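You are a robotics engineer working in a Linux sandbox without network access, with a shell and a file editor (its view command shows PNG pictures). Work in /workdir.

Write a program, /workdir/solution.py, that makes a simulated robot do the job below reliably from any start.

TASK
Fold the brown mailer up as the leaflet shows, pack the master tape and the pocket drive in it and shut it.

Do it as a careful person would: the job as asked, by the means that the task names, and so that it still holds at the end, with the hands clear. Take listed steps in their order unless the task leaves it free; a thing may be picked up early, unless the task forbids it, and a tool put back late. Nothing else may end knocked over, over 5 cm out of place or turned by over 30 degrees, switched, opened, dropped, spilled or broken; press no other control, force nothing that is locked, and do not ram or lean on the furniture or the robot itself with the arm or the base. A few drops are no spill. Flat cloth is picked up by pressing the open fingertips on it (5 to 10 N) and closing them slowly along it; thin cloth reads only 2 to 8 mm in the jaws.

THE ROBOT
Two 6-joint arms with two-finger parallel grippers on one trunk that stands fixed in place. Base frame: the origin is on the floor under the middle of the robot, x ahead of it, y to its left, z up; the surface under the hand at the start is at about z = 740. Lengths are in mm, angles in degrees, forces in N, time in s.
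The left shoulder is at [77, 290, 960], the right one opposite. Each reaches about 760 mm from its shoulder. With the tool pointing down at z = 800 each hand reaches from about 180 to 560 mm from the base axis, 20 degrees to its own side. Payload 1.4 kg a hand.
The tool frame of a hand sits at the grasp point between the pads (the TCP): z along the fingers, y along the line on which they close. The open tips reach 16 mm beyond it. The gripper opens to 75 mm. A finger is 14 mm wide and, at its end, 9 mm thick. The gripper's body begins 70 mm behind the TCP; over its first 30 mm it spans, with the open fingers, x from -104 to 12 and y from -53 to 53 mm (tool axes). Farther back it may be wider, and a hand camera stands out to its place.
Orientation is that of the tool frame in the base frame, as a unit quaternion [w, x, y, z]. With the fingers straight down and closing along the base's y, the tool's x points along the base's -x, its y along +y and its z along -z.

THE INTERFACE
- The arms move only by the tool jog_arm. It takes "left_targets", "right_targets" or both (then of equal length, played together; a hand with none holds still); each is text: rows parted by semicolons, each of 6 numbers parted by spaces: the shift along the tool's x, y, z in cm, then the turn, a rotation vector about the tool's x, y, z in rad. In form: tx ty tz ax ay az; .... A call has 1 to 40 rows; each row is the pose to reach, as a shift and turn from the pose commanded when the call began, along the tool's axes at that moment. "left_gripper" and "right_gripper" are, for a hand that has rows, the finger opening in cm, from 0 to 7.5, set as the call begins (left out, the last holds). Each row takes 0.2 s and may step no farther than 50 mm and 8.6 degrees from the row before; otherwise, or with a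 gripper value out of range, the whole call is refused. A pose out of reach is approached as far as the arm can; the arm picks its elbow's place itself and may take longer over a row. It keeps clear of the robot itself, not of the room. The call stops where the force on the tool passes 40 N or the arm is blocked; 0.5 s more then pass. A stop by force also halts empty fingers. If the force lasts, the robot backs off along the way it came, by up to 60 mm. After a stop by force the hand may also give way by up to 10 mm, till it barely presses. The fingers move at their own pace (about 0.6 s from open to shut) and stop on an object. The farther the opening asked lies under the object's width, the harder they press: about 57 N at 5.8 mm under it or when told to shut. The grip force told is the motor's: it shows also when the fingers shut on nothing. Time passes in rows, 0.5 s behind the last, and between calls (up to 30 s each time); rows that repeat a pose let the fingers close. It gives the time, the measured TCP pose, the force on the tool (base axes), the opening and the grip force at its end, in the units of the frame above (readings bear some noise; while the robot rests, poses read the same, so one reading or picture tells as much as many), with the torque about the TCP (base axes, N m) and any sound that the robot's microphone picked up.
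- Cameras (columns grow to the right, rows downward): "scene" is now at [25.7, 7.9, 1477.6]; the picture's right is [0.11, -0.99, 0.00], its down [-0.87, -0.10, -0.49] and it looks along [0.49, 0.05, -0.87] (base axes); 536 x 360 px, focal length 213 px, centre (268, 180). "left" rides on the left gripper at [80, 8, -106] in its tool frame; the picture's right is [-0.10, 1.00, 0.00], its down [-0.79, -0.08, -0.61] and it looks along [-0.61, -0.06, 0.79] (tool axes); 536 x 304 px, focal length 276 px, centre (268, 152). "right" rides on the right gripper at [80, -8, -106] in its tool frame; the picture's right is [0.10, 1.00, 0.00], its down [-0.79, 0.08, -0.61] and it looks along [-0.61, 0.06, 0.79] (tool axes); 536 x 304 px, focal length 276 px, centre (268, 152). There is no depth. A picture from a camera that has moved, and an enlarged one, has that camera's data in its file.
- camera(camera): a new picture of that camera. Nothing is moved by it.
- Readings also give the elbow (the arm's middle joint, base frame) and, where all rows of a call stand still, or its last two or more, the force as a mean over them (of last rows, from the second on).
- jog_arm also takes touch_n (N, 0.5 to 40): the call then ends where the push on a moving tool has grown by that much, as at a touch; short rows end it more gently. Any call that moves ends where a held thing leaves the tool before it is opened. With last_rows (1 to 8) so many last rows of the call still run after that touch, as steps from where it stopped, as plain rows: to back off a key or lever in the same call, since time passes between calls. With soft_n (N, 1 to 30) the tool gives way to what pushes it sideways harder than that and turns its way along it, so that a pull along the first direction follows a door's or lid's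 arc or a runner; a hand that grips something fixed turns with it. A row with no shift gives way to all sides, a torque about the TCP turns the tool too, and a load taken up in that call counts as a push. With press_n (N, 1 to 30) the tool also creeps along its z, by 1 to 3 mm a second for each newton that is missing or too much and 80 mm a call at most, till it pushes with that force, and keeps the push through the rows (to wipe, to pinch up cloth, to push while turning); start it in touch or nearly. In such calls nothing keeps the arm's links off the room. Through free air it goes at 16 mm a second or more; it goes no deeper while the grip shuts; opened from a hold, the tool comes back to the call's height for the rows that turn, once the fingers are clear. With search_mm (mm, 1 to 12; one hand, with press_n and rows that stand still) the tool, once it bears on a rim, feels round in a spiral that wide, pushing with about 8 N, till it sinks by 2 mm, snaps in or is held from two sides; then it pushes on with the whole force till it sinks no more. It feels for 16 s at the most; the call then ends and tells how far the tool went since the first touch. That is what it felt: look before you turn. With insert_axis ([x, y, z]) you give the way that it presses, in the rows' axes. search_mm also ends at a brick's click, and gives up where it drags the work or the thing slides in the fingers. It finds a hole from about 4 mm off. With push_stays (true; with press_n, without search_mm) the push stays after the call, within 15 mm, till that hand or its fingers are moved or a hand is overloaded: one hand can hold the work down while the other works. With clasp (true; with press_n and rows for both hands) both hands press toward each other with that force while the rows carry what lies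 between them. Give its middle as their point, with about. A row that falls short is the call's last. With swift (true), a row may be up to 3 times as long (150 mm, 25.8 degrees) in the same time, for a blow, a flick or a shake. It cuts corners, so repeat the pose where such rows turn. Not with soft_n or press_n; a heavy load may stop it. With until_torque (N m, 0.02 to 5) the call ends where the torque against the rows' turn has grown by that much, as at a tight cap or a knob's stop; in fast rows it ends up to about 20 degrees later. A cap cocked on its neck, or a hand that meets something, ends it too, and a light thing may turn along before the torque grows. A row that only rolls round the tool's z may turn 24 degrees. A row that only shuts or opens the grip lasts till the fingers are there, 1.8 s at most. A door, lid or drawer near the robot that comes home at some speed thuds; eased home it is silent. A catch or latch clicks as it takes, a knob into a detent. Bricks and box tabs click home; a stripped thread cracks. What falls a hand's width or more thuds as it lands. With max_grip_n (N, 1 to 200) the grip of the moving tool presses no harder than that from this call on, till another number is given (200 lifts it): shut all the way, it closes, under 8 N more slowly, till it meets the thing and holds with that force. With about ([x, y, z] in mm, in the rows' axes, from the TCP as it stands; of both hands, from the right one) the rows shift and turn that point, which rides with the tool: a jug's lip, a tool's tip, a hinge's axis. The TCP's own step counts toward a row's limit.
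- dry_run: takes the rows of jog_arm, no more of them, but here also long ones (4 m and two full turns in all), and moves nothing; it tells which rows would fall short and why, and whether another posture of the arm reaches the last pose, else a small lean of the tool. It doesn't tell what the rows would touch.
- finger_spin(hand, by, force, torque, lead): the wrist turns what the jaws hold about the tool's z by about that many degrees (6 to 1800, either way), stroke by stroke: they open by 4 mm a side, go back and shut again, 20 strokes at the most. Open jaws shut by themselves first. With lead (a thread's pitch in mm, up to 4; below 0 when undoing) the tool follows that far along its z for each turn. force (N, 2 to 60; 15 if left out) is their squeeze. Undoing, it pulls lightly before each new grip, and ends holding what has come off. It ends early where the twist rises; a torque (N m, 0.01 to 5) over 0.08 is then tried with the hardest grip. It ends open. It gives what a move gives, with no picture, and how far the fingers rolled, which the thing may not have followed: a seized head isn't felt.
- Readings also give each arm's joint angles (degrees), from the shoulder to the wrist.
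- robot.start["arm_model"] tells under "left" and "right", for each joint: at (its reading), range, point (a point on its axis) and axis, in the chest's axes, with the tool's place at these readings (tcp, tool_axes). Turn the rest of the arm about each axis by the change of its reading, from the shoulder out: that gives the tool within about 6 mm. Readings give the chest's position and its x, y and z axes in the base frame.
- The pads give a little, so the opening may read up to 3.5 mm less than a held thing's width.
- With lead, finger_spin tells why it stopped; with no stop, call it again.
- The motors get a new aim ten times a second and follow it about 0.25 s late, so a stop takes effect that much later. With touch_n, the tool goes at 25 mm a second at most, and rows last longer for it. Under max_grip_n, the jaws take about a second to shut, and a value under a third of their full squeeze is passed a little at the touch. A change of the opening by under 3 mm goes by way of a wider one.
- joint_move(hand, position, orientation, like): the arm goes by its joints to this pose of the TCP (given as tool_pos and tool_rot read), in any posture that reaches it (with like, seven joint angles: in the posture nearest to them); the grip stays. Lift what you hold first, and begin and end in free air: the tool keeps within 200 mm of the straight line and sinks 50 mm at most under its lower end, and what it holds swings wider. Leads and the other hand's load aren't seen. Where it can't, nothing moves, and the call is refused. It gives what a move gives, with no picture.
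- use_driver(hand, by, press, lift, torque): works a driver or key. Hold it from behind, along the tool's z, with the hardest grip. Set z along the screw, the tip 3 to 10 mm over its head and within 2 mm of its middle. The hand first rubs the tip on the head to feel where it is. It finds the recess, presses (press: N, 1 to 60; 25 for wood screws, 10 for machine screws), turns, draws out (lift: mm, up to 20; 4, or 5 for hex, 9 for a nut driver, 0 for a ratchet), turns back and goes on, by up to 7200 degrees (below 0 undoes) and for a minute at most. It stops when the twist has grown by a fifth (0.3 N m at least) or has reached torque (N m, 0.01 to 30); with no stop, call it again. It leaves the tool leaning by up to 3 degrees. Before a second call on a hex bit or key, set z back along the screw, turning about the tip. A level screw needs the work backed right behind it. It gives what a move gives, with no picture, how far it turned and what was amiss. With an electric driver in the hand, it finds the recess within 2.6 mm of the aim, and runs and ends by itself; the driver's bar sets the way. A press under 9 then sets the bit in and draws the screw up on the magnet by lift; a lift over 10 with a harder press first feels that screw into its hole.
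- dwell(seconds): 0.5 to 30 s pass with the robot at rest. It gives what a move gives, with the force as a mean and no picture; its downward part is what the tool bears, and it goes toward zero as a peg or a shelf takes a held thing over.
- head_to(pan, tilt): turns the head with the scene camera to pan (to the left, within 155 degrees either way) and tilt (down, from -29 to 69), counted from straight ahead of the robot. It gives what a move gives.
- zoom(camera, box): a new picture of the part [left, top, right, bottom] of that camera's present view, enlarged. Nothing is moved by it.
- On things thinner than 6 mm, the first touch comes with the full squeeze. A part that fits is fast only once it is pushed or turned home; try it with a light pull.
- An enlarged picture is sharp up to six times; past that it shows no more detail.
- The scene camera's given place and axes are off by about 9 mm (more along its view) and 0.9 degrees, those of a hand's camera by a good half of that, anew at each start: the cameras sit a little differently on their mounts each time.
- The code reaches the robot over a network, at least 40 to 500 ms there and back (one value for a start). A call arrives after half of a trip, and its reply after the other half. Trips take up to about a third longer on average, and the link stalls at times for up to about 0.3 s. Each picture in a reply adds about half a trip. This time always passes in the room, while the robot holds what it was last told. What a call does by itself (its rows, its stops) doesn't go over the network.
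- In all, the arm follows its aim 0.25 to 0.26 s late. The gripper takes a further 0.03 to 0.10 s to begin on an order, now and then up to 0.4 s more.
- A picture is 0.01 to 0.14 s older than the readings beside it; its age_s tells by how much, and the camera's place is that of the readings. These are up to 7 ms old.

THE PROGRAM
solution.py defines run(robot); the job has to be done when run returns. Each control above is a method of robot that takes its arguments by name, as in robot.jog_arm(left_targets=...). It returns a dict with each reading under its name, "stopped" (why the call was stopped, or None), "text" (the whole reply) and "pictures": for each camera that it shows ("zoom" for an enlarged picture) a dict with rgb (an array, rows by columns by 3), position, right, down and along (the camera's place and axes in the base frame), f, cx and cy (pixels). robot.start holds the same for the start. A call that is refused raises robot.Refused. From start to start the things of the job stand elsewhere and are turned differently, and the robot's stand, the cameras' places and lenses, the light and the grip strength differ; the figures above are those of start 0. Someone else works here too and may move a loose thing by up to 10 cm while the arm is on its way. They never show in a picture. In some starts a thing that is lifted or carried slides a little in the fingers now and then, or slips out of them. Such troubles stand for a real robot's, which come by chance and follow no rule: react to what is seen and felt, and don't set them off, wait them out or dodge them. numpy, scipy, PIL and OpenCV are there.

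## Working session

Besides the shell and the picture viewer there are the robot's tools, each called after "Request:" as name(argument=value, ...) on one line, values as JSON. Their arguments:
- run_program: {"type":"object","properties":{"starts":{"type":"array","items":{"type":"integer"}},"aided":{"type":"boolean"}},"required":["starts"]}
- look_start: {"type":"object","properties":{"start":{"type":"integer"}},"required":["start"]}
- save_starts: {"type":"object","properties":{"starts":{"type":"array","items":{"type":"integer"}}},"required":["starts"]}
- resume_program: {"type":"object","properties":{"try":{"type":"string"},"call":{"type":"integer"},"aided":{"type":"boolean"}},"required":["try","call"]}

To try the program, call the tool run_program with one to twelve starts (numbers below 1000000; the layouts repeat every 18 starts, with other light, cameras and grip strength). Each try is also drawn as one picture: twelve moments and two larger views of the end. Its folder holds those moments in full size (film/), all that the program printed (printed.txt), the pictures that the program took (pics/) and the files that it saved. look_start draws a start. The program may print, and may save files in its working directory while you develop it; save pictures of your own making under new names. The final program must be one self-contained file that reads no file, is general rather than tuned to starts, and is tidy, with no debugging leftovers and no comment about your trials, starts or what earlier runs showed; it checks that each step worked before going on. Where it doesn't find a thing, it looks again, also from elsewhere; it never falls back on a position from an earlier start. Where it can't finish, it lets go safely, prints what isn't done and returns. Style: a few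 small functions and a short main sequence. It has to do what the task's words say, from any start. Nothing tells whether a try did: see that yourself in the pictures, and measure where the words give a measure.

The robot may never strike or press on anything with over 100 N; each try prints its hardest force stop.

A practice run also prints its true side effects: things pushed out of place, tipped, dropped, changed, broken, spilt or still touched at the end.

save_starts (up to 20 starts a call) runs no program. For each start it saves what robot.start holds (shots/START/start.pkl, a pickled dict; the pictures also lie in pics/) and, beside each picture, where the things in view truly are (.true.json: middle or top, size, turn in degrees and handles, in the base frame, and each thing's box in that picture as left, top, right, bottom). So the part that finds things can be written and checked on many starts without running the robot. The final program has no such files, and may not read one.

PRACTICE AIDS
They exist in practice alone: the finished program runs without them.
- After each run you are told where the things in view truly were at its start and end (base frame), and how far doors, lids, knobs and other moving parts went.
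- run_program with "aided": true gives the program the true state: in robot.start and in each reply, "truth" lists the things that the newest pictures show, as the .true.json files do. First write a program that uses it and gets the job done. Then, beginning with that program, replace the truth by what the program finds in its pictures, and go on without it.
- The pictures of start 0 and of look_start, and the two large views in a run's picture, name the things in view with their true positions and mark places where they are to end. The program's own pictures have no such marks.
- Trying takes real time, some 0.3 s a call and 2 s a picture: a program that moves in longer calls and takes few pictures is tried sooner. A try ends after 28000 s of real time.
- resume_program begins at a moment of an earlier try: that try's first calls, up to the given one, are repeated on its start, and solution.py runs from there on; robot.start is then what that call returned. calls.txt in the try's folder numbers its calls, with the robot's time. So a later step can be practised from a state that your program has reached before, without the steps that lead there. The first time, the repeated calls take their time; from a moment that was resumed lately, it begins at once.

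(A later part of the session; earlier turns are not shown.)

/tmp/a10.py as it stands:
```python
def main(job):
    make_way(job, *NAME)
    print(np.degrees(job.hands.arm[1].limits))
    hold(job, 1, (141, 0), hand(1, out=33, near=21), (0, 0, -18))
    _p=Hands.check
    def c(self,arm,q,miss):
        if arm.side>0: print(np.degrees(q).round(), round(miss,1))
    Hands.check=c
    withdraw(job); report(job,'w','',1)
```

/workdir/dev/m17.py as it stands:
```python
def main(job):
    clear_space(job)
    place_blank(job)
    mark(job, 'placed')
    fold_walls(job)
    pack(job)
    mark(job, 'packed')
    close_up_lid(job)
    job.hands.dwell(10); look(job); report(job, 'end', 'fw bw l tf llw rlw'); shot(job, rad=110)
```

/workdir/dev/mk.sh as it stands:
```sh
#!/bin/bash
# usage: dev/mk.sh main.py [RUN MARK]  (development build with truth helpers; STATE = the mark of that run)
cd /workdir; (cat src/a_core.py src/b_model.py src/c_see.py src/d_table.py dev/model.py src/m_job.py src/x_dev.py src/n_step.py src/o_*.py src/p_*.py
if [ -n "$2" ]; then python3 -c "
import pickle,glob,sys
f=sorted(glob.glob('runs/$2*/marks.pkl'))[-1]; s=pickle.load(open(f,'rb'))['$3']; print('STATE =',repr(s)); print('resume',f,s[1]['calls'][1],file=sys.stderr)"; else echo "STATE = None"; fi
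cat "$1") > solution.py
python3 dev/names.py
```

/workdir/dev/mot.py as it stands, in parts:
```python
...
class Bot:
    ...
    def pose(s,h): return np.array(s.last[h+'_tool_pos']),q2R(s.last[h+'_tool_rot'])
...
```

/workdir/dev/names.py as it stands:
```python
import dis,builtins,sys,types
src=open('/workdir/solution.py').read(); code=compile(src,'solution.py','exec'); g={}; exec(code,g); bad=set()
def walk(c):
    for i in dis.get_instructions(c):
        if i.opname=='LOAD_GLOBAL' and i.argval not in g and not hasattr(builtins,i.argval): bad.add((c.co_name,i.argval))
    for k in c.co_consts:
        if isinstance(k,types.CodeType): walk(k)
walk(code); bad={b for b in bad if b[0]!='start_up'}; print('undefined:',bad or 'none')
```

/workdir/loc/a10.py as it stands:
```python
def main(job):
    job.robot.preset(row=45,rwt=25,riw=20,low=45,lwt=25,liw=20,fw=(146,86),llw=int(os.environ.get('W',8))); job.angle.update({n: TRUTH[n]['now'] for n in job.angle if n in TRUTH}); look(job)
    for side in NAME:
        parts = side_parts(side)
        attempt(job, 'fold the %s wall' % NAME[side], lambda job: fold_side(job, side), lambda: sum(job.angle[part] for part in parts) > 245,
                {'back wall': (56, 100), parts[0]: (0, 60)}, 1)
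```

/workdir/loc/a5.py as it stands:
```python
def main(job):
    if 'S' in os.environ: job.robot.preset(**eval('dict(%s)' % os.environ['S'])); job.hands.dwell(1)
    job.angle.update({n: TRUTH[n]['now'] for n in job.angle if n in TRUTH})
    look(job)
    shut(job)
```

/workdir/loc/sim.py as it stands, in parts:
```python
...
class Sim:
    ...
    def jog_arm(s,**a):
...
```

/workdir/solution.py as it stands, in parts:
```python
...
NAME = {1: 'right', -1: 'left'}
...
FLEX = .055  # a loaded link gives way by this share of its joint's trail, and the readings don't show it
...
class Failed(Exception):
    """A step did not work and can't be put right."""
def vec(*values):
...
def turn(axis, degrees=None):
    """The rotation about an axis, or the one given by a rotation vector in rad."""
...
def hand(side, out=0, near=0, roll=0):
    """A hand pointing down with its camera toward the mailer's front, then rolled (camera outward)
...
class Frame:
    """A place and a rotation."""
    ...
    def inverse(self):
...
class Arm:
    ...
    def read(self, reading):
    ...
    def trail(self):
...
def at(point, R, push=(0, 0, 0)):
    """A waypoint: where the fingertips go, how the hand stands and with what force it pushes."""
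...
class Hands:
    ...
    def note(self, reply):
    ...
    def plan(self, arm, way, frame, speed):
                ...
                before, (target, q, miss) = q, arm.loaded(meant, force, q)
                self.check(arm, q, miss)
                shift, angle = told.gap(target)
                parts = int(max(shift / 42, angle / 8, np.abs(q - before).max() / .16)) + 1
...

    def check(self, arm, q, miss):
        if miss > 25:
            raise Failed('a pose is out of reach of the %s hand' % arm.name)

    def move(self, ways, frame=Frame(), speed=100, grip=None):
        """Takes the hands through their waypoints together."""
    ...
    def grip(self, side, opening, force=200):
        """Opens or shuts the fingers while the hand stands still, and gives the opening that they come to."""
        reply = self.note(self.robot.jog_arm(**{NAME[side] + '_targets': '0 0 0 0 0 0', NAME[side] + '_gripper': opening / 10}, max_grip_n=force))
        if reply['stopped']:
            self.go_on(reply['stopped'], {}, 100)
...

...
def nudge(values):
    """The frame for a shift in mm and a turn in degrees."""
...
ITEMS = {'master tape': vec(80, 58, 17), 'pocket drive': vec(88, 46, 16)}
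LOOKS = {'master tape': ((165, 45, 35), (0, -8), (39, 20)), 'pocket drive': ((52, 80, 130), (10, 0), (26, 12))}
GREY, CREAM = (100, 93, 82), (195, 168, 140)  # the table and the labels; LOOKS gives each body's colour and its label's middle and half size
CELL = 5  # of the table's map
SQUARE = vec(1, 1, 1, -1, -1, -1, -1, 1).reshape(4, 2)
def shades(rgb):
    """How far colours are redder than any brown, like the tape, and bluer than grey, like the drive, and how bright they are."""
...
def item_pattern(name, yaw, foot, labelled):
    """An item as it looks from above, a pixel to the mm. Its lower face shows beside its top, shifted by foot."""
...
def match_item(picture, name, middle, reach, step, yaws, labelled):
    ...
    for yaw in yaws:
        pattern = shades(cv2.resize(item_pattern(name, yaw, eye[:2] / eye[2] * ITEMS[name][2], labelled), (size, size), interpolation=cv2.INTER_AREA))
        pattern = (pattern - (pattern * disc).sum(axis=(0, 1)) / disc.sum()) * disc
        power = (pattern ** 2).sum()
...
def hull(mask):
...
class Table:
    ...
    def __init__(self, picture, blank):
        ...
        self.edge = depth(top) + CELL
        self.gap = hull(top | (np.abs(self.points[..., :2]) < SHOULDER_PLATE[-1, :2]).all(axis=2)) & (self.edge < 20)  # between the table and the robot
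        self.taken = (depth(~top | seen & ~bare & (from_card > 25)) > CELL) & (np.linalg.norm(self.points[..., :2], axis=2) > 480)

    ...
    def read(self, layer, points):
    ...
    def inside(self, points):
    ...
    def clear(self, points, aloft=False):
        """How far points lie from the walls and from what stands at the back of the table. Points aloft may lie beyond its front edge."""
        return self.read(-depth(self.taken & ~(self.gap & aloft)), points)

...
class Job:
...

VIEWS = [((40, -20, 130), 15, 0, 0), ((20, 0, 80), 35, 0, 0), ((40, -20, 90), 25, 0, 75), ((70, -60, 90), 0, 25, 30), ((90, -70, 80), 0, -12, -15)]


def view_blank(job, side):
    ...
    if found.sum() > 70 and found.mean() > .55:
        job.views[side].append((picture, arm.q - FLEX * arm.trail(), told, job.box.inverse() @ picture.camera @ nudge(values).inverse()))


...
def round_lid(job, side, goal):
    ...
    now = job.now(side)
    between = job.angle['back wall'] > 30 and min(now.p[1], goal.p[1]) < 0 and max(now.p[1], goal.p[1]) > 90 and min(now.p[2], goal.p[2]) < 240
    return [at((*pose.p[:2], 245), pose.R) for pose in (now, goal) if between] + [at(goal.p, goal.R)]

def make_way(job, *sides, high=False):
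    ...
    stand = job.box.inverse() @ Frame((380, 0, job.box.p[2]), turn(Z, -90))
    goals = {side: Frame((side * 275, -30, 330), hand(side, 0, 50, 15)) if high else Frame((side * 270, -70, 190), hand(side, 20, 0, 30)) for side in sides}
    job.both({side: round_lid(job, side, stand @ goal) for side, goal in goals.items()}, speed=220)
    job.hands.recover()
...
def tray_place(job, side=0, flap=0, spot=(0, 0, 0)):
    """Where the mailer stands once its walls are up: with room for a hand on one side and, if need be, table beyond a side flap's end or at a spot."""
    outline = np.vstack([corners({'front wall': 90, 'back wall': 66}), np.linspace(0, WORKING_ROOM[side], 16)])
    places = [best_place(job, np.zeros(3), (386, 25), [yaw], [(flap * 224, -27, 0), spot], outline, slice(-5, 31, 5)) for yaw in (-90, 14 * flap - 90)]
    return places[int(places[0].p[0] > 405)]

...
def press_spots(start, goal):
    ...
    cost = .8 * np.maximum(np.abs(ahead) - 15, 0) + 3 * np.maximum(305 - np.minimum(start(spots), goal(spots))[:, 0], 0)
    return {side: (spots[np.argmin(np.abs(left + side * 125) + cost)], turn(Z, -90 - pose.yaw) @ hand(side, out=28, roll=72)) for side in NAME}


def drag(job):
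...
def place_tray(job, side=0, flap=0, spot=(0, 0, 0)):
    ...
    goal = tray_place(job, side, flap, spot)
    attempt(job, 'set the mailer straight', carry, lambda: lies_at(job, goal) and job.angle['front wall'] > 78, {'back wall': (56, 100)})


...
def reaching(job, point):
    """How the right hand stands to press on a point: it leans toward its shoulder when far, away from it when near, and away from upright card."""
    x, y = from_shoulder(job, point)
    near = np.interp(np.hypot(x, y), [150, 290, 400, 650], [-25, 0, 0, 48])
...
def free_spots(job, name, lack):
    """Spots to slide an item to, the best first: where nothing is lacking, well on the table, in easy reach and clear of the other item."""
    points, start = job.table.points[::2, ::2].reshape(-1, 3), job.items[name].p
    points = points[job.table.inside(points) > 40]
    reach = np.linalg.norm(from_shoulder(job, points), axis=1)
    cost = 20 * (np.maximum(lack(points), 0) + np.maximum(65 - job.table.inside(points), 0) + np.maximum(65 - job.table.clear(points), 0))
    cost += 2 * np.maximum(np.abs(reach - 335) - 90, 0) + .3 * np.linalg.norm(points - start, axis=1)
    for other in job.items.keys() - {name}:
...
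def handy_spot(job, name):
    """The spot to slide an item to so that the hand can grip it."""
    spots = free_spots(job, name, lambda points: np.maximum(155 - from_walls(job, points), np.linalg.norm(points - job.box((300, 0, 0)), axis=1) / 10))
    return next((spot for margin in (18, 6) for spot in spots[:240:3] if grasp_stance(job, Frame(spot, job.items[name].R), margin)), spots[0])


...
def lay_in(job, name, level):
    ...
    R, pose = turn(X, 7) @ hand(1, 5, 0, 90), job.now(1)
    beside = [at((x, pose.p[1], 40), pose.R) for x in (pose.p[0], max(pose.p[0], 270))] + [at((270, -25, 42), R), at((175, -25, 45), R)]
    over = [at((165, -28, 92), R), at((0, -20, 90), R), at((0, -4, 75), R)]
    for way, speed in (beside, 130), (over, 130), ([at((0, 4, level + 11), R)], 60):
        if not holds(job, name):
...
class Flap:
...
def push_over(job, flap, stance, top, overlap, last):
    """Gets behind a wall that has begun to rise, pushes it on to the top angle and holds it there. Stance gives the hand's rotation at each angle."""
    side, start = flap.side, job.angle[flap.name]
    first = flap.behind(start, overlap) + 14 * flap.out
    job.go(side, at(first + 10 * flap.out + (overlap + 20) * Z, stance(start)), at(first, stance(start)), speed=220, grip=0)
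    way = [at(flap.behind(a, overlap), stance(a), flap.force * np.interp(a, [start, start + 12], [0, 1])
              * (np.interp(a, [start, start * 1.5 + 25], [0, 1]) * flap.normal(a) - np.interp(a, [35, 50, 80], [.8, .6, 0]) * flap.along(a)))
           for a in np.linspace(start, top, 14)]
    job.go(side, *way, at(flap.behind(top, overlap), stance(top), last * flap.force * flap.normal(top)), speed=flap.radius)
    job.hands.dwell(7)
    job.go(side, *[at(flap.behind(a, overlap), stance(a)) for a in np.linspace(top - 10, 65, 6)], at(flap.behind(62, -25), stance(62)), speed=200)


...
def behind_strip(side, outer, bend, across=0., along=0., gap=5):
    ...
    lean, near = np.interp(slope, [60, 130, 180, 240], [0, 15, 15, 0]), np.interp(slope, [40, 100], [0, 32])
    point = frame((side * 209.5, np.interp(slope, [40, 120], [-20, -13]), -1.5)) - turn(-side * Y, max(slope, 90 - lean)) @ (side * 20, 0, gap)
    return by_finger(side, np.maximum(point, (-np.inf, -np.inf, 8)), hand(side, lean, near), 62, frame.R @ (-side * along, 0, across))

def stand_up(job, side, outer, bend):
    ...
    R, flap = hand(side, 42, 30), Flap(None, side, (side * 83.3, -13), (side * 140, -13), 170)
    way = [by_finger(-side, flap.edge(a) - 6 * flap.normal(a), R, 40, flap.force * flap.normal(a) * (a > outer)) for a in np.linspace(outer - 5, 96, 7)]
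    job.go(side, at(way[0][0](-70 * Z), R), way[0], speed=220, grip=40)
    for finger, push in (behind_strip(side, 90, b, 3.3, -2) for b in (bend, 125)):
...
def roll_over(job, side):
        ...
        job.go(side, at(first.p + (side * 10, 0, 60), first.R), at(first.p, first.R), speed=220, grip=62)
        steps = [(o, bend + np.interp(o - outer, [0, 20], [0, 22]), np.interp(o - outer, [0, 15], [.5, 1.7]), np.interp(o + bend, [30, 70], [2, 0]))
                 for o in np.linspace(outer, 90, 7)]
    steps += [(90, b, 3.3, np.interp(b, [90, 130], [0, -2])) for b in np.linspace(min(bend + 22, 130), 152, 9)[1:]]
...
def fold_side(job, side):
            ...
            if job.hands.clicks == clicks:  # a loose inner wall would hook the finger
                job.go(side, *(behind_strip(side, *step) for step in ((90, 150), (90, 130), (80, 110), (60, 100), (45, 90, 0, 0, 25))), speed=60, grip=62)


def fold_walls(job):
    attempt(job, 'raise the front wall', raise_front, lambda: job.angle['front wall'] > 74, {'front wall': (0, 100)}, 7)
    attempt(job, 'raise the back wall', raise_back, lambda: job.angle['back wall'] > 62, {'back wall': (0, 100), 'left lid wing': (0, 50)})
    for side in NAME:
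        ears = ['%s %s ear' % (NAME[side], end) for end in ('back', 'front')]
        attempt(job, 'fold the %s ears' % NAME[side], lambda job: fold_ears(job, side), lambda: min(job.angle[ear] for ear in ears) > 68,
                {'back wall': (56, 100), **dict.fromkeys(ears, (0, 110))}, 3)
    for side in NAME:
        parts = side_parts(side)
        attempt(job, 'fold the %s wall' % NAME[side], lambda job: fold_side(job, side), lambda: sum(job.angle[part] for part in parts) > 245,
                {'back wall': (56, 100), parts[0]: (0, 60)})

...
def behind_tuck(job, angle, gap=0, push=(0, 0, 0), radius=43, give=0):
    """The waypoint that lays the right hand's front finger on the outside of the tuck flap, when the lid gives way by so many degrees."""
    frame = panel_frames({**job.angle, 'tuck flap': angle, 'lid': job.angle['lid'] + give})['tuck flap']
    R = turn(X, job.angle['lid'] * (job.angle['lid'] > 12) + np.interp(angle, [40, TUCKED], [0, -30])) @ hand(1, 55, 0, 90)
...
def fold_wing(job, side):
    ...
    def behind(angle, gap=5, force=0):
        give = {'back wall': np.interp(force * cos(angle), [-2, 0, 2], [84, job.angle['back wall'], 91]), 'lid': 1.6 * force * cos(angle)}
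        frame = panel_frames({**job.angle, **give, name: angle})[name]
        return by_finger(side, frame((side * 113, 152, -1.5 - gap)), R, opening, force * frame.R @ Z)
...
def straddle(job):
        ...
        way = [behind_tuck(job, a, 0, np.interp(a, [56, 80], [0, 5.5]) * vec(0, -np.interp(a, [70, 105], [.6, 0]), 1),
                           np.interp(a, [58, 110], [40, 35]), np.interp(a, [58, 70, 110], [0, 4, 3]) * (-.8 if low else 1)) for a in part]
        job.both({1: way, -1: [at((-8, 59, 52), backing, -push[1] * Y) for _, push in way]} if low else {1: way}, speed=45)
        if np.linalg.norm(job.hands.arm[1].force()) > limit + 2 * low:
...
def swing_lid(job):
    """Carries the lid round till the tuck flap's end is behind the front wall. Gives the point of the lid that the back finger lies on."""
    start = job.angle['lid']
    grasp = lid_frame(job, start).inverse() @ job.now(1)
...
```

```bash
cd /workdir; python3 - <<'E'
import glob
def sub(a, b):
    hits = [f for f in glob.glob('src/*.py') if 'x_dev' not in f and a in open(f).read()]
    assert len(hits) == 1, (hits, a)
    s = open(hits[0]).read(); assert s.count(a) == 1, a; open(hits[0], 'w').write(s.replace(a, b))
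sub("                self.check(arm, q, miss)\n", "                if miss > 25:\n                    raise Failed('a pose is out of reach of the %s hand' % arm.name)\n")
sub('''    def check(self, arm, q, miss):
        if miss > 25:
            raise Failed('a pose is out of reach of the %s hand' % arm.name)

''', '')
sub("""        reply = self.note(self.robot.jog_arm(**{NAME[side] + '_targets': '0 0 0 0 0 0', NAME[side] + '_gripper': opening / 10}, max_grip_n=force))
""", """        call = {NAME[side] + '_targets': '0 0 0 0 0 0', NAME[side] + '_gripper': opening / 10}
        reply = self.note(self.robot.jog_arm(**call, max_grip_n=force))
""")
sub("""LOOKS = {'master tape': ((165, 45, 35), (0, -8), (39, 20)), 'pocket drive': ((52, 80, 130), (10, 0), (26, 12))}
GREY, CREAM = (100, 93, 82), (195, 168, 140)  # the table and the labels; LOOKS gives each body's colour and its label's middle and half size
""", """LOOKS = {'master tape': ((165, 45, 35), (0, -8), (39, 20)),  # the body's colour, and the label's middle and half size
         'pocket drive': ((52, 80, 130), (10, 0), (26, 12))}
GREY, CREAM = (100, 93, 82), (195, 168, 140)  # the table and the labels
""")
sub("""        pattern = shades(cv2.resize(item_pattern(name, yaw, eye[:2] / eye[2] * ITEMS[name][2], labelled), (size, size), interpolation=cv2.INTER_AREA))
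""", """        pattern = item_pattern(name, yaw, eye[:2] / eye[2] * ITEMS[name][2], labelled)
        pattern = shades(cv2.resize(pattern, (size, size), interpolation=cv2.INTER_AREA))
""")
sub("""        self.gap = hull(top | (np.abs(self.points[..., :2]) < SHOULDER_PLATE[-1, :2]).all(axis=2)) & (self.edge < 20)  # between the table and the robot
""", """        robot = (np.abs(self.points[..., :2]) < SHOULDER_PLATE[-1, :2]).all(axis=2)
        self.gap = hull(top | robot) & (self.edge < 20)  # between the table and the robot
""")
sub('''"""How far points lie from the walls and from what stands at the back of the table. Points aloft may lie beyond its front edge."""''',
    '''"""How far points lie from the walls and from what stands at the back of the table.
        Points aloft may lie beyond its front edge."""''')
sub("""VIEWS = [((40, -20, 130), 15, 0, 0), ((20, 0, 80), 35, 0, 0), ((40, -20, 90), 25, 0, 75), ((70, -60, 90), 0, 25, 30), ((90, -70, 80), 0, -12, -15)]
""", """VIEWS = [((40, -20, 130), 15, 0, 0), ((20, 0, 80), 35, 0, 0), ((40, -20, 90), 25, 0, 75),  # a hand's places and stances over the blank
         ((70, -60, 90), 0, 25, 30), ((90, -70, 80), 0, -12, -15)]
""".replace("a hand's places and stances over the blank", "places and stances of a hand"))
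sub("""        job.views[side].append((picture, arm.q - FLEX * arm.trail(), told, job.box.inverse() @ picture.camera @ nudge(values).inverse()))
""", """        seen = job.box.inverse() @ picture.camera @ nudge(values).inverse()
        job.views[side].append((picture, arm.q - FLEX * arm.trail(), told, seen))
""")
sub("""    between = job.angle['back wall'] > 30 and min(now.p[1], goal.p[1]) < 0 and max(now.p[1], goal.p[1]) > 90 and min(now.p[2], goal.p[2]) < 240
""", """    low, high = np.minimum(now.p, goal.p), np.maximum(now.p, goal.p)
    between = job.angle['back wall'] > 30 and low[1] < 0 and high[1] > 90 and low[2] < 240
""")
sub("""    goals = {side: Frame((side * 275, -30, 330), hand(side, 0, 50, 15)) if high else Frame((side * 270, -70, 190), hand(side, 20, 0, 30)) for side in sides}
""", """    point, stance = (vec(275, -30, 330), (0, 50, 15)) if high else (vec(270, -70, 190), (20, 0, 30))
    goals = {side: Frame(point * (side, 1, 1), hand(side, *stance)) for side in sides}
""")
sub('''"""Where the mailer stands once its walls are up: with room for a hand on one side and, if need be, table beyond a side flap's end or at a spot."""''',
    '''"""Where the mailer stands once its walls are up: with room for a hand on one side and,
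    if need be, with table beyond a side flap's end or at a spot."""''')
sub("[(flap * 224, -27, 0), spot], outline, slice(-5, 31, 5)) for yaw in", "[(flap * 224, -27, 0), spot], outline, slice(-5, 31, 5))\n              for yaw in")
sub("""    return {side: (spots[np.argmin(np.abs(left + side * 125) + cost)], turn(Z, -90 - pose.yaw) @ hand(side, out=28, roll=72)) for side in NAME}
""", """    return {side: (spots[np.argmin(np.abs(left + side * 125) + cost)], turn(Z, -90 - pose.yaw) @ hand(side, out=28, roll=72))
            for side in NAME}
""")
sub("and job.angle['front wall'] > 78, {'back wall': (56, 100)})", "and job.angle['front wall'] > 78,\n            {'back wall': (56, 100)})")
sub('''"""How the right hand stands to press on a point: it leans toward its shoulder when far, away from it when near, and away from upright card."""''',
    '''"""How the right hand stands to press on a point: it leans toward its shoulder when far,
    away from it when near, and away from upright card."""''')
sub('''the best first: where nothing is lacking, well on the table, in easy reach and clear of the other item."""''',
    '''the best first: where nothing is lacking, well on the table,
    in easy reach and clear of the other item."""''')
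sub("""    cost = 20 * (np.maximum(lack(points), 0) + np.maximum(65 - job.table.inside(points), 0) + np.maximum(65 - job.table.clear(points), 0))
""", """    cost = 20 * np.maximum([lack(points), 65 - job.table.inside(points), 65 - job.table.clear(points)], 0).sum(axis=0)
""")
sub("""    spots = free_spots(job, name, lambda points: np.maximum(155 - from_walls(job, points), np.linalg.norm(points - job.box((300, 0, 0)), axis=1) / 10))
    return next((spot for margin in (18, 6) for spot in spots[:240:3] if grasp_stance(job, Frame(spot, job.items[name].R), margin)), spots[0])
""", """    def lack(points):
        return np.maximum(155 - from_walls(job, points), np.linalg.norm(points - job.box((300, 0, 0)), axis=1) / 10)
    spots, R = free_spots(job, name, lack), job.items[name].R
    return next((spot for margin in (18, 6) for spot in spots[:240:3] if grasp_stance(job, Frame(spot, R), margin)), spots[0])
""")
sub("""for x in (pose.p[0], max(pose.p[0], 270))] + [at((270, -25, 42), R), at((175, -25, 45), R)]
""", """for x in (pose.p[0], max(pose.p[0], 270))]
    beside += [at((270, -25, 42), R), at((175, -25, 45), R)]
""")
sub('''holds it there. Stance gives''', '''holds it there.\n    Stance gives''')
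sub("""    way = [at(flap.behind(a, overlap), stance(a), flap.force * np.interp(a, [start, start + 12], [0, 1])
              * (np.interp(a, [start, start * 1.5 + 25], [0, 1]) * flap.normal(a) - np.interp(a, [35, 50, 80], [.8, .6, 0]) * flap.along(a)))
           for a in np.linspace(start, top, 14)]
""", """    way = []
    for a in np.linspace(start, top, 14):
        push = np.interp(a, [start, start * 1.5 + 25], [0, 1]) * flap.normal(a) - np.interp(a, [35, 50, 80], [.8, .6, 0]) * flap.along(a)
        way.append(at(flap.behind(a, overlap), stance(a), flap.force * np.interp(a, [start, start + 12], [0, 1]) * push))
""".replace("np.interp(a, [start, start * 1.5 + 25], [0, 1]) * flap.normal(a) - np.interp(a, [35, 50, 80], [.8, .6, 0]) * flap.along(a)\n", "across * flap.normal(a) - along * flap.along(a)\n").replace("        push =", "        across, along = np.interp(a, [start, start * 1.5 + 25], [0, 1]), np.interp(a, [35, 50, 80], [.8, .6, 0])\n        push ="))
sub("""    job.go(side, *[at(flap.behind(a, overlap), stance(a)) for a in np.linspace(top - 10, 65, 6)], at(flap.behind(62, -25), stance(62)), speed=200)
""", """    back = [at(flap.behind(a, overlap), stance(a)) for a in np.linspace(top - 10, 65, 6)]
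    job.go(side, *back, at(flap.behind(62, -25), stance(62)), speed=200)
""")
sub("""[-20, -13]), -1.5)) - turn(-side * Y""", """[-20, -13]), -1.5))\n    point -= turn(-side * Y""")
sub("""flap.force * flap.normal(a) * (a > outer)) for a in np.linspace(outer - 5, 96, 7)]""", """flap.force * flap.normal(a) * (a > outer))\n           for a in np.linspace(outer - 5, 96, 7)]""")
sub("""np.interp(o - outer, [0, 15], [.5, 1.7]), np.interp(o + bend, [30, 70], [2, 0]))
                 for o in""", """np.interp(o - outer, [0, 15], [.5, 1.7]),
                  np.interp(o + bend, [30, 70], [2, 0])) for o in""")
sub("""                job.go(side, *(behind_strip(side, *step) for step in ((90, 150), (90, 130), (80, 110), (60, 100), (45, 90, 0, 0, 25))), speed=60, grip=62)
""", """                steps = (90, 150), (90, 130), (80, 110), (60, 100), (45, 90, 0, 0, 25)
                job.go(side, *(behind_strip(side, *step) for step in steps), speed=60, grip=62)
""")
sub("job.angle['back wall'] > 62, {'back wall': (0, 100), 'left", "job.angle['back wall'] > 62,\n            {'back wall': (0, 100), 'left")
sub("""lambda job: fold_ears(job, side), lambda: min(job.angle[ear] for ear in ears) > 68,
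                {'back wall'""", """lambda job: fold_ears(job, side),
                lambda: min(job.angle[ear] for ear in ears) > 68, {'back wall'""")
sub("""lambda job: fold_side(job, side), lambda: sum(job.angle[part] for part in parts) > 245,
                {'back wall'""", """lambda job: fold_side(job, side),
                lambda: sum(job.angle[part] for part in parts) > 245, {'back wall'""")
sub("on the outside of the tuck flap, when the lid gives", "on the outside of the tuck flap,\n    when the lid gives")
sub("[84, job.angle['back wall'], 91]), 'lid': 1.6", "[84, job.angle['back wall'], 91]),\n                'lid': 1.6")
sub("(-.8 if low else 1)) for a in part]", "(-.8 if low else 1))\n               for a in part]")
sub("is behind the front wall. Gives the point", "is behind the front wall.\n    Gives the point")
E
python3 dev/final.py; python3 dev/names.py; awk 'length>135{print FNR": "length": "$0}' solution.py; diff <(cat dev/src058pre/[a-p]*.py) <(cat src/[a-p]*.py) | grep -c '^>' ; grep -n '#' solution.py | cut -c1-200 | sed -E 's/^([0-9]+):.*# /\1: # /'
```

```text
undefined: none
82
15: # of the joints, N m per rad
16: # a loaded link gives way by this share of its joint's trail, and the readings don't show it
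18: # the third of the seven readings is no real joint
19: # the fingertips lie this far beyond the TCP
93: # a straight elbow might flip over
99: # from the joints' readings to their true angles
100: # from where the arm is told to stand to where it does
101: # from where the hand's camera is told to sit to where it does
190: # whether the motors' aim may differ from what they were last told
226: # such a row is its call's last
281: # ---- The shape of the mailer
313: # the flat blank is drawn in half millimetres from this far left and in front of the origin
383: # ---- Seeing
393: # 0 where the robot is in the way
395: # low on the table, highest on upright card
546: # the body's colour, and the label's middle and half size
548: # the table and the labels
549: # of the table's map
639: # between the table and the robot
663: # ---- Measuring the arms and the mailer
675: # the mailer's frame; till it is found, only a frame to move the hands in
677: # the frame under the middle of each item
679: # the hands that grip the mailer
680: # the latest whole picture of the scene camera
681: # from where that camera is told to sit to where it does
682: # the hands' views of the flat blank
739: # places and stances of a hand
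931: # it never rests leaning in
935: # ---- Holding, letting go and trying again
949: # the arm can't follow the whole slant of the lid
1010: # ---- Setting the mailer in place
1012: # the flat blank lies within 230 mm of this point
1013: # friction of card on the table
1014: # how far a hand that works from the side stands out
1104: # ---- The tape and the drive
1250: # the fingertips have felt where the table is
1310: # ---- The walls
1556: # a loose inner wall would hook the finger
1575: # ---- The lid
1577: # bent so far, the tuck flap passes the front wall and keeps most of its spring
1625: # it has given way so far
1704: # seen almost edge on, it can't be measured well
1728: # ---- The job
```

```bash
cd /workdir; cp solution.py /tmp/final_a.py; dev/mk.sh dev/m17.py; . /tmp/l.sh; (M=ears lf loc/a10.py | tail -12; M=wings lf loc/a5.py | tail -6; I='[(400,-330,20),(560,-260,70)]' M=tray lf loc/a12.py | tail -4) 2>&1; ls loc/*.pkl; cat loc/h.py | head -60
```

```text
undefined: none
 TEXT#20 sound: click
shut [379 24 742] -89/0 row=90 rwt=90 riw=90 fw=85 bw=89 l=-2 R [ 77 -10 27] F [-0 1 -2] op 9 L [-64 52 85] F [ 0 -2 -15] op 2 NEAR L.body|llw:3 L.body|tf:8 L.f|l L.f|llw L.f|tf R.f|rfe R.f|riw R.f|row R.f|rwt
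held [376 25 742] -89/0 fw=85 bw=85 l=3 R [57 57 96] F [ 0 -0 -14] op 2 GUARD 16 Rcam/body NEAR L.body|llw:2 L.body|tf:7 L.f|l L.f|llw L.f|tf R.body|rlw:8 R.camera|plate:15 R.f|l R.f|rlw R.f|tf
flatten [378 26 743] -90/1 llw=-5 l=5 bw=84 L [-104 61 123] F [ 0 2 -1] op -0 NEAR L.f|llw R.body|rlw:7 R.body|tf:13 R.f|l R.f|rlw R.f|tf
flat [376 24 742] -89/0 llw=-0 l=4 bw=84 L [-147 8 139] F [-0 -0 1] op -0 NEAR L.f|llw R.body|rlw:6 R.body|tf:11 R.f|l R.f|rlw R.f|tf
roll 63 23 [371 20 742] -89/0 low=45 lwt=31 liw=22 fw=84 bw=84 l=4 llw=-0 L [-158 -14 94] F [ 2 1 -2] op 61 NEAR L.f|liw R.body|rlw:4 R.body|tf:8 R.f|l R.f|rlw R.f|tf
roll 90 71 [372 20 742] -90/0 low=90 lwt=46 liw=21 fw=84 bw=84 l=4 llw=-0 L [-72 -10 78 ] F [ 1 2 -6] op 62 NEAR L.f|liw R.body|rlw:4 R.body|tf:7 R.f|l R.f|rlw R.f|tf
roll 90 152 [373 20 742] -90/0 low=90 lwt=91 liw=62 fw=84 bw=84 l=3 llw=-0 L [-86 -12 31] F [-2 1 -5] op 62 NEAR L.camera|plate:21 L.f|liw R.body|rlw:3 R.body|tf:7 R.f|l R.f|rlw R.f|tf
deep [374 21 742] -90/0 low=88 lwt=83 liw=60 fw=84 bw=84 L [-68 -7 29] F [-1 0 -1] op 46 NEAR L.camera|plate:21 L.f|liw R.body|rlw:3 R.body|tf:7 R.f|l R.f|rlw R.f|tf
 TEXT#47 sound: click
shut [374 21 742] -90/0 low=90 lwt=90 liw=90 fw=85 bw=87 l=-0 L [-78 -7 29 ] F [ 0 0 -3 ] op 9 R [62 54 86] F [ 0 -3 -14] op 2 NEAR L.camera|plate:24 L.f|liw L.f|low L.f|lwt R.body|rlw:2 R.body|tf:6 R.f|l R.f|rlw R.f|tf
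DONE
open [386 21 742] -87/0 fw=84 bw=88 l=68 tf=97 llw=95 rlw=90 R [ 20 -30 84] F [ 1 -1 -3] op 48 NEAR R.f|fw R.f|l R.f|tf
home [382 16 742] -87/0 fw=84 bw=91 l=92 tf=88 llw=95 rlw=90 R [ 25 -42 70] F [ 1 -1 -6] op 48 NEAR R.f|l R.f|tf
tucked [382 16 742] -87/0 fw=84 bw=91 l=92 tf=88 llw=95 rlw=90 R [ 26 -44 136 ] F [ 1 -0 1] op 48 NEAR R.f|l
upright [382 16 742] -87/0 fw=91 bw=89 l=93 tf=86 llw=95 rlw=90 R [ -9 -19 65] F [ -1 0 -13] op -0 L [-18 -60 49] F [ 3 5 -5] op -0 NEAR L.f|fw L.f|tf R.f|l
shut [382 16 742] -87/0 fw=89 bw=89 l=93 tf=86 llw=95 rlw=90 R [ -8 -20 130] F [ 1 -0 2] op -0 NEAR L.f|fw L.f|tf R.f|l
DONE
gripped [382 18 742] -90/0 R [276 166 2 ] F [-0 -0 1] op 46 NEAR R.f|pocket drive
lowered [382 18 742] -90/0 l=0 fw=84 R [-3 0 33] F [ 0 0 -1] op 46 NEAR R.f|pocket drive
[('master tape', array([-5 , 0.7, 11])), ('pocket drive', array([-6.8, -0.2, 28 ]))]
DONE
loc/back.pkl
loc/back1.pkl
loc/body.pkl
loc/ears.pkl
loc/earsleft.pkl
loc/earsright.pkl
loc/front.pkl
loc/held.pkl
loc/one.pkl
loc/packed.pkl
loc/square.pkl
loc/tmp.pkl
loc/tray.pkl
loc/tuck.pkl
loc/two.pkl
loc/wings.pkl
import sys,time,glob,pickle,os; sys.path.insert(0,'/workdir/loc')
import sim as SM
from sim import Sim
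def _rd(s,stopped=None,_o=Sim.read):
    r=_o(s,stopped); r['chest position']=[0,0,960]; r['chest axes']=[[1,0,0],[0,1,0],[0,0,1]]; return r
Sim.read=_rd
MODEL=SM.MODEL; STATE=None
SRC=os.environ.get('SRC','/workdir/src')
for f in ['a_core','b_model','c_see','d_table','m_job','x_dev','n_step']+[p[13:-3] for p in sorted(glob.glob('/workdir/src/[op]_*.py'))]: exec(compile(open(f'{SRC}/{f}.py').read(),f,'exec'))
FLEX=0.
def look(job,unsure=None):
    job.hands.note(job.robot.dwell(.3)); m=TRUTH['brown mailer']; job.box=Frame([*m['centre'][:2],740],turn(Z,m['yaw'])); job.angle={n:TRUTH[n]['now'] for n in job.angle}; job.fit=1; looked(job)
Job.hand_picture=lambda job,side: None
def resume(s,name):
    st,A=pickle.load(open(f'/workdir/loc/{name}.pkl','rb')); s.restore(st); return resumed(s,A)
def fresh(s):
    job=Job(s); look(job); return job
class FakeTable(Table):
    def __init__(self, front=float(os.environ.get('FRONT', 200))):
        self.points = vec(450, 0, 740) + np.insert(np.mgrid[-700:701:CELL, -700:701:CELL], 2, 0, axis=0).T
        x, y = self.points[..., 0], self.points[..., 1]
        self.edge = np.float32(np.minimum(x - front, np.minimum(y + 470, 450 - y))); self.taken = (x > front + 450) & (np.abs(y) < 130) | (y < -515); self.gap = np.zeros(x.shape, bool)
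_jinit = Job.__init__
def _j(self, robot):
    _jinit(self, robot); self.table = FakeTable()
    if 'T' in os.environ: vars(self.table).update(pickle.load(open('/workdir/runs/048_start%s/table.pkl' % os.environ['T'], 'rb')))
    for l in [l for l in open('/workdir/runs/048_start%s/log.txt' % os.environ['T']) if l.startswith('saw')][:2] if 'T' in os.environ else []: self.table.forget(vec(*map(float, re.search(r'\[([^]]*)\]', l)[1].split())), 85)
Job.__init__ = _j
def _true_item(job, name):
    job.hands.note(job.robot.dwell(.1)); t = TRUTH[name]; return Frame(vec(*t['centre']) - ITEMS[name] * Z / 2, turn(Z, t['yaw']))
def see_items(job, names):
    make_way(job, 1, high=True); make_way(job, 1)
    for name in names: job.items[name] = _true_item(job, name)
def find_item(picture, name, near, reach, labelled=True):
    item = _true_item(JOB[0], name); return (.8 if np.linalg.norm((item.p - near)[:2]) < reach * 1.2 else .2), item
JOB = [None]
def _j2(self, robot): _j(self, robot); JOB[0] = self
Job.__init__ = _j2
Job.close_up = lambda job, *a: None
```

```bash
cd /workdir; diff <(cat dev/src058pre/[a-p]*.py) <(cat src/[a-p]*.py) | grep -v '^[0-9-]' | grep -v 'report(' | grep '^>' | cut -c1-170; python3 dev/final.py; python3 dev/names.py; cp solution.py dev/final058.py; cp -r src dev/src058; tail -32 solution.py
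```

```text
>                 if miss > 25:
>                     raise Failed('a pose is out of reach of the %s hand' % arm.name)
>         call = {NAME[side] + '_targets': '0 0 0 0 0 0', NAME[side] + '_gripper': opening / 10}
>         reply = self.note(self.robot.jog_arm(**call, max_grip_n=force))
> LOOKS = {'master tape': ((165, 45, 35), (0, -8), (39, 20)),  # the body's colour, and the label's middle and half size
>          'pocket drive': ((52, 80, 130), (10, 0), (26, 12))}
> GREY, CREAM = (100, 93, 82), (195, 168, 140)  # the table and the labels
>         pattern = item_pattern(name, yaw, eye[:2] / eye[2] * ITEMS[name][2], labelled)
>         pattern = shades(cv2.resize(pattern, (size, size), interpolation=cv2.INTER_AREA))
>         robot = (np.abs(self.points[..., :2]) < SHOULDER_PLATE[-1, :2]).all(axis=2)
>         self.gap = hull(top | robot) & (self.edge < 20)  # between the table and the robot
>         """How far points lie from the walls and from what stands at the back of the table.
>         Points aloft may lie beyond its front edge."""
>         self.box = Frame((380, 0, 740), turn(Z, -90))  # the mailer's frame; till it is found, only a frame to move the hands in
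> VIEWS = [((40, -20, 130), 15, 0, 0), ((20, 0, 80), 35, 0, 0), ((40, -20, 90), 25, 0, 75),  # places and stances of a hand
>          ((70, -60, 90), 0, 25, 30), ((90, -70, 80), 0, -12, -15)]
>         seen = job.box.inverse() @ picture.camera @ nudge(values).inverse()
>         job.views[side].append((picture, arm.q - FLEX * arm.trail(), told, seen))
>     low, high = np.minimum(now.p, goal.p), np.maximum(now.p, goal.p)
>     between = job.angle['back wall'] > 30 and low[1] < 0 and high[1] > 90 and low[2] < 240
>     point, stance = (vec(275, -30, 330), (0, 50, 15)) if high else (vec(270, -70, 190), (20, 0, 30))
>     goals = {side: Frame(point * (side, 1, 1), hand(side, *stance)) for side in sides}
>             print('Setback:', failure)
>         print('Setback:', trouble)
>     """Where the mailer stands once its walls are up: with room for a hand on one side and,
>     if need be, with table beyond a side flap's end or at a spot."""
>     places = [best_place(job, np.zeros(3), (386, 25), [yaw], [(flap * 224, -27, 0), spot], outline, slice(-5, 31, 5))
>               for yaw in (-90, 14 * flap - 90)]
>     return {side: (spots[np.argmin(np.abs(left + side * 125) + cost)], turn(Z, -90 - pose.yaw) @ hand(side, out=28, roll=72))
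>             for side in NAME}
>     attempt(job, 'set the mailer straight', carry, lambda: lies_at(job, goal) and job.angle['front wall'] > 78,
>             {'back wall': (56, 100)})
>     """How the right hand stands to press on a point: it leans toward its shoulder when far,
>     away from it when near, and away from upright card."""
>     """Spots to slide an item to, the best first: where nothing is lacking, well on the table,
>     in easy reach and clear of the other item."""
>     cost = 20 * np.maximum([lack(points), 65 - job.table.inside(points), 65 - job.table.clear(points)], 0).sum(axis=0)
>     def lack(points):
>         return np.maximum(155 - from_walls(job, points), np.linalg.norm(points - job.box((300, 0, 0)), axis=1) / 10)
>     spots, R = free_spots(job, name, lack), job.items[name].R
>     return next((spot for margin in (18, 6) for spot in spots[:240:3] if grasp_stance(job, Frame(spot, R), margin)), spots[0])
>     beside = [at((x, pose.p[1], 40), pose.R) for x in (pose.p[0], max(pose.p[0], 270))]
>     beside += [at((270, -25, 42), R), at((175, -25, 45), R)]
>     """Gets behind a wall that has begun to rise, pushes it on to the top angle and holds it there.
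>     Stance gives the hand's rotation at each angle."""
>     way = []
>     for a in np.linspace(start, top, 14):
>         across, along = np.interp(a, [start, start * 1.5 + 25], [0, 1]), np.interp(a, [35, 50, 80], [.8, .6, 0])
>         push = across * flap.normal(a) - along * flap.along(a)
>         way.append(at(flap.behind(a, overlap), stance(a), flap.force * np.interp(a, [start, start + 12], [0, 1]) * push))
>     back = [at(flap.behind(a, overlap), stance(a)) for a in np.linspace(top - 10, 65, 6)]
>     job.go(side, *back, at(flap.behind(62, -25), stance(62)), speed=200)
>     point = frame((side * 209.5, np.interp(slope, [40, 120], [-20, -13]), -1.5))
>     point -= turn(-side * Y, max(slope, 90 - lean)) @ (side * 20, 0, gap)
>     way = [by_finger(-side, flap.edge(a) - 6 * flap.normal(a), R, 40, flap.force * flap.normal(a) * (a > outer))
>            for a in np.linspace(outer - 5, 96, 7)]
>         steps = [(o, bend + np.interp(o - outer, [0, 20], [0, 22]), np.interp(o - outer, [0, 15], [.5, 1.7]),
>                   np.interp(o + bend, [30, 70], [2, 0])) for o in np.linspace(outer, 90, 7)]
>                 steps = (90, 150), (90, 130), (80, 110), (60, 100), (45, 90, 0, 0, 25)
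>                 job.go(side, *(behind_strip(side, *step) for step in steps), speed=60, grip=62)
>     attempt(job, 'raise the back wall', raise_back, lambda: job.angle['back wall'] > 62,
>             {'back wall': (0, 100), 'left lid wing': (0, 50)})
>         attempt(job, 'fold the %s ears' % NAME[side], lambda job: fold_ears(job, side),
>                 lambda: min(job.angle[ear] for ear in ears) > 68, {'back wall': (56, 100), **dict.fromkeys(ears, (0, 110))}, 3)
>         attempt(job, 'fold the %s wall' % NAME[side], lambda job: fold_side(job, side),
>                 lambda: sum(job.angle[part] for part in parts) > 245, {'back wall': (56, 100), parts[0]: (0, 60)})
>     """The waypoint that lays the right hand's front finger on the outside of the tuck flap,
>     when the lid gives way by so many degrees."""
>         give = {'back wall': np.interp(force * cos(angle), [-2, 0, 2], [84, job.angle['back wall'], 91]),
>                 'lid': 1.6 * force * cos(angle)}
>                            np.interp(a, [58, 110], [40, 35]), np.interp(a, [58, 70, 110], [0, 4, 3]) * (-.8 if low else 1))
>                for a in part]
>     """Carries the lid round till the tuck flap's end is behind the front wall.
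>     Gives the point of the lid that the back finger lies on."""
undefined: none
    for _ in range(3):
        attempt(job, 'tuck the lid in', step, lambda: job.angle['lid'] > 72, unsure)
        try_once(job, press_home, {'lid': (56, 96)})
        if job.angle['back wall'] + job.angle['lid'] > 178:
            return
    raise Failed('could not press the lid home')


# ---- The job

def set_out(job):
    survey(job)
    look_well(job)
    clear_space(job)
    place_blank(job)


STEPS = {'lay the flat mailer ready': set_out, 'fold its walls': fold_walls,
         'pack the master tape and the pocket drive': pack, 'shut the lid': close_up_lid}


def run(robot):
    job, to_do = Job(robot), list(STEPS)
    try:
        while to_do:
            STEPS[to_do[0]](job)
            to_do.pop(0)
        print('The mailer is folded, packed and shut.')
    except Exception as trouble:
        with suppress(Exception):
            withdraw(job)
        print('Stopped: %s. Not done: %s.' % (trouble, '; '.join(to_do)))
```

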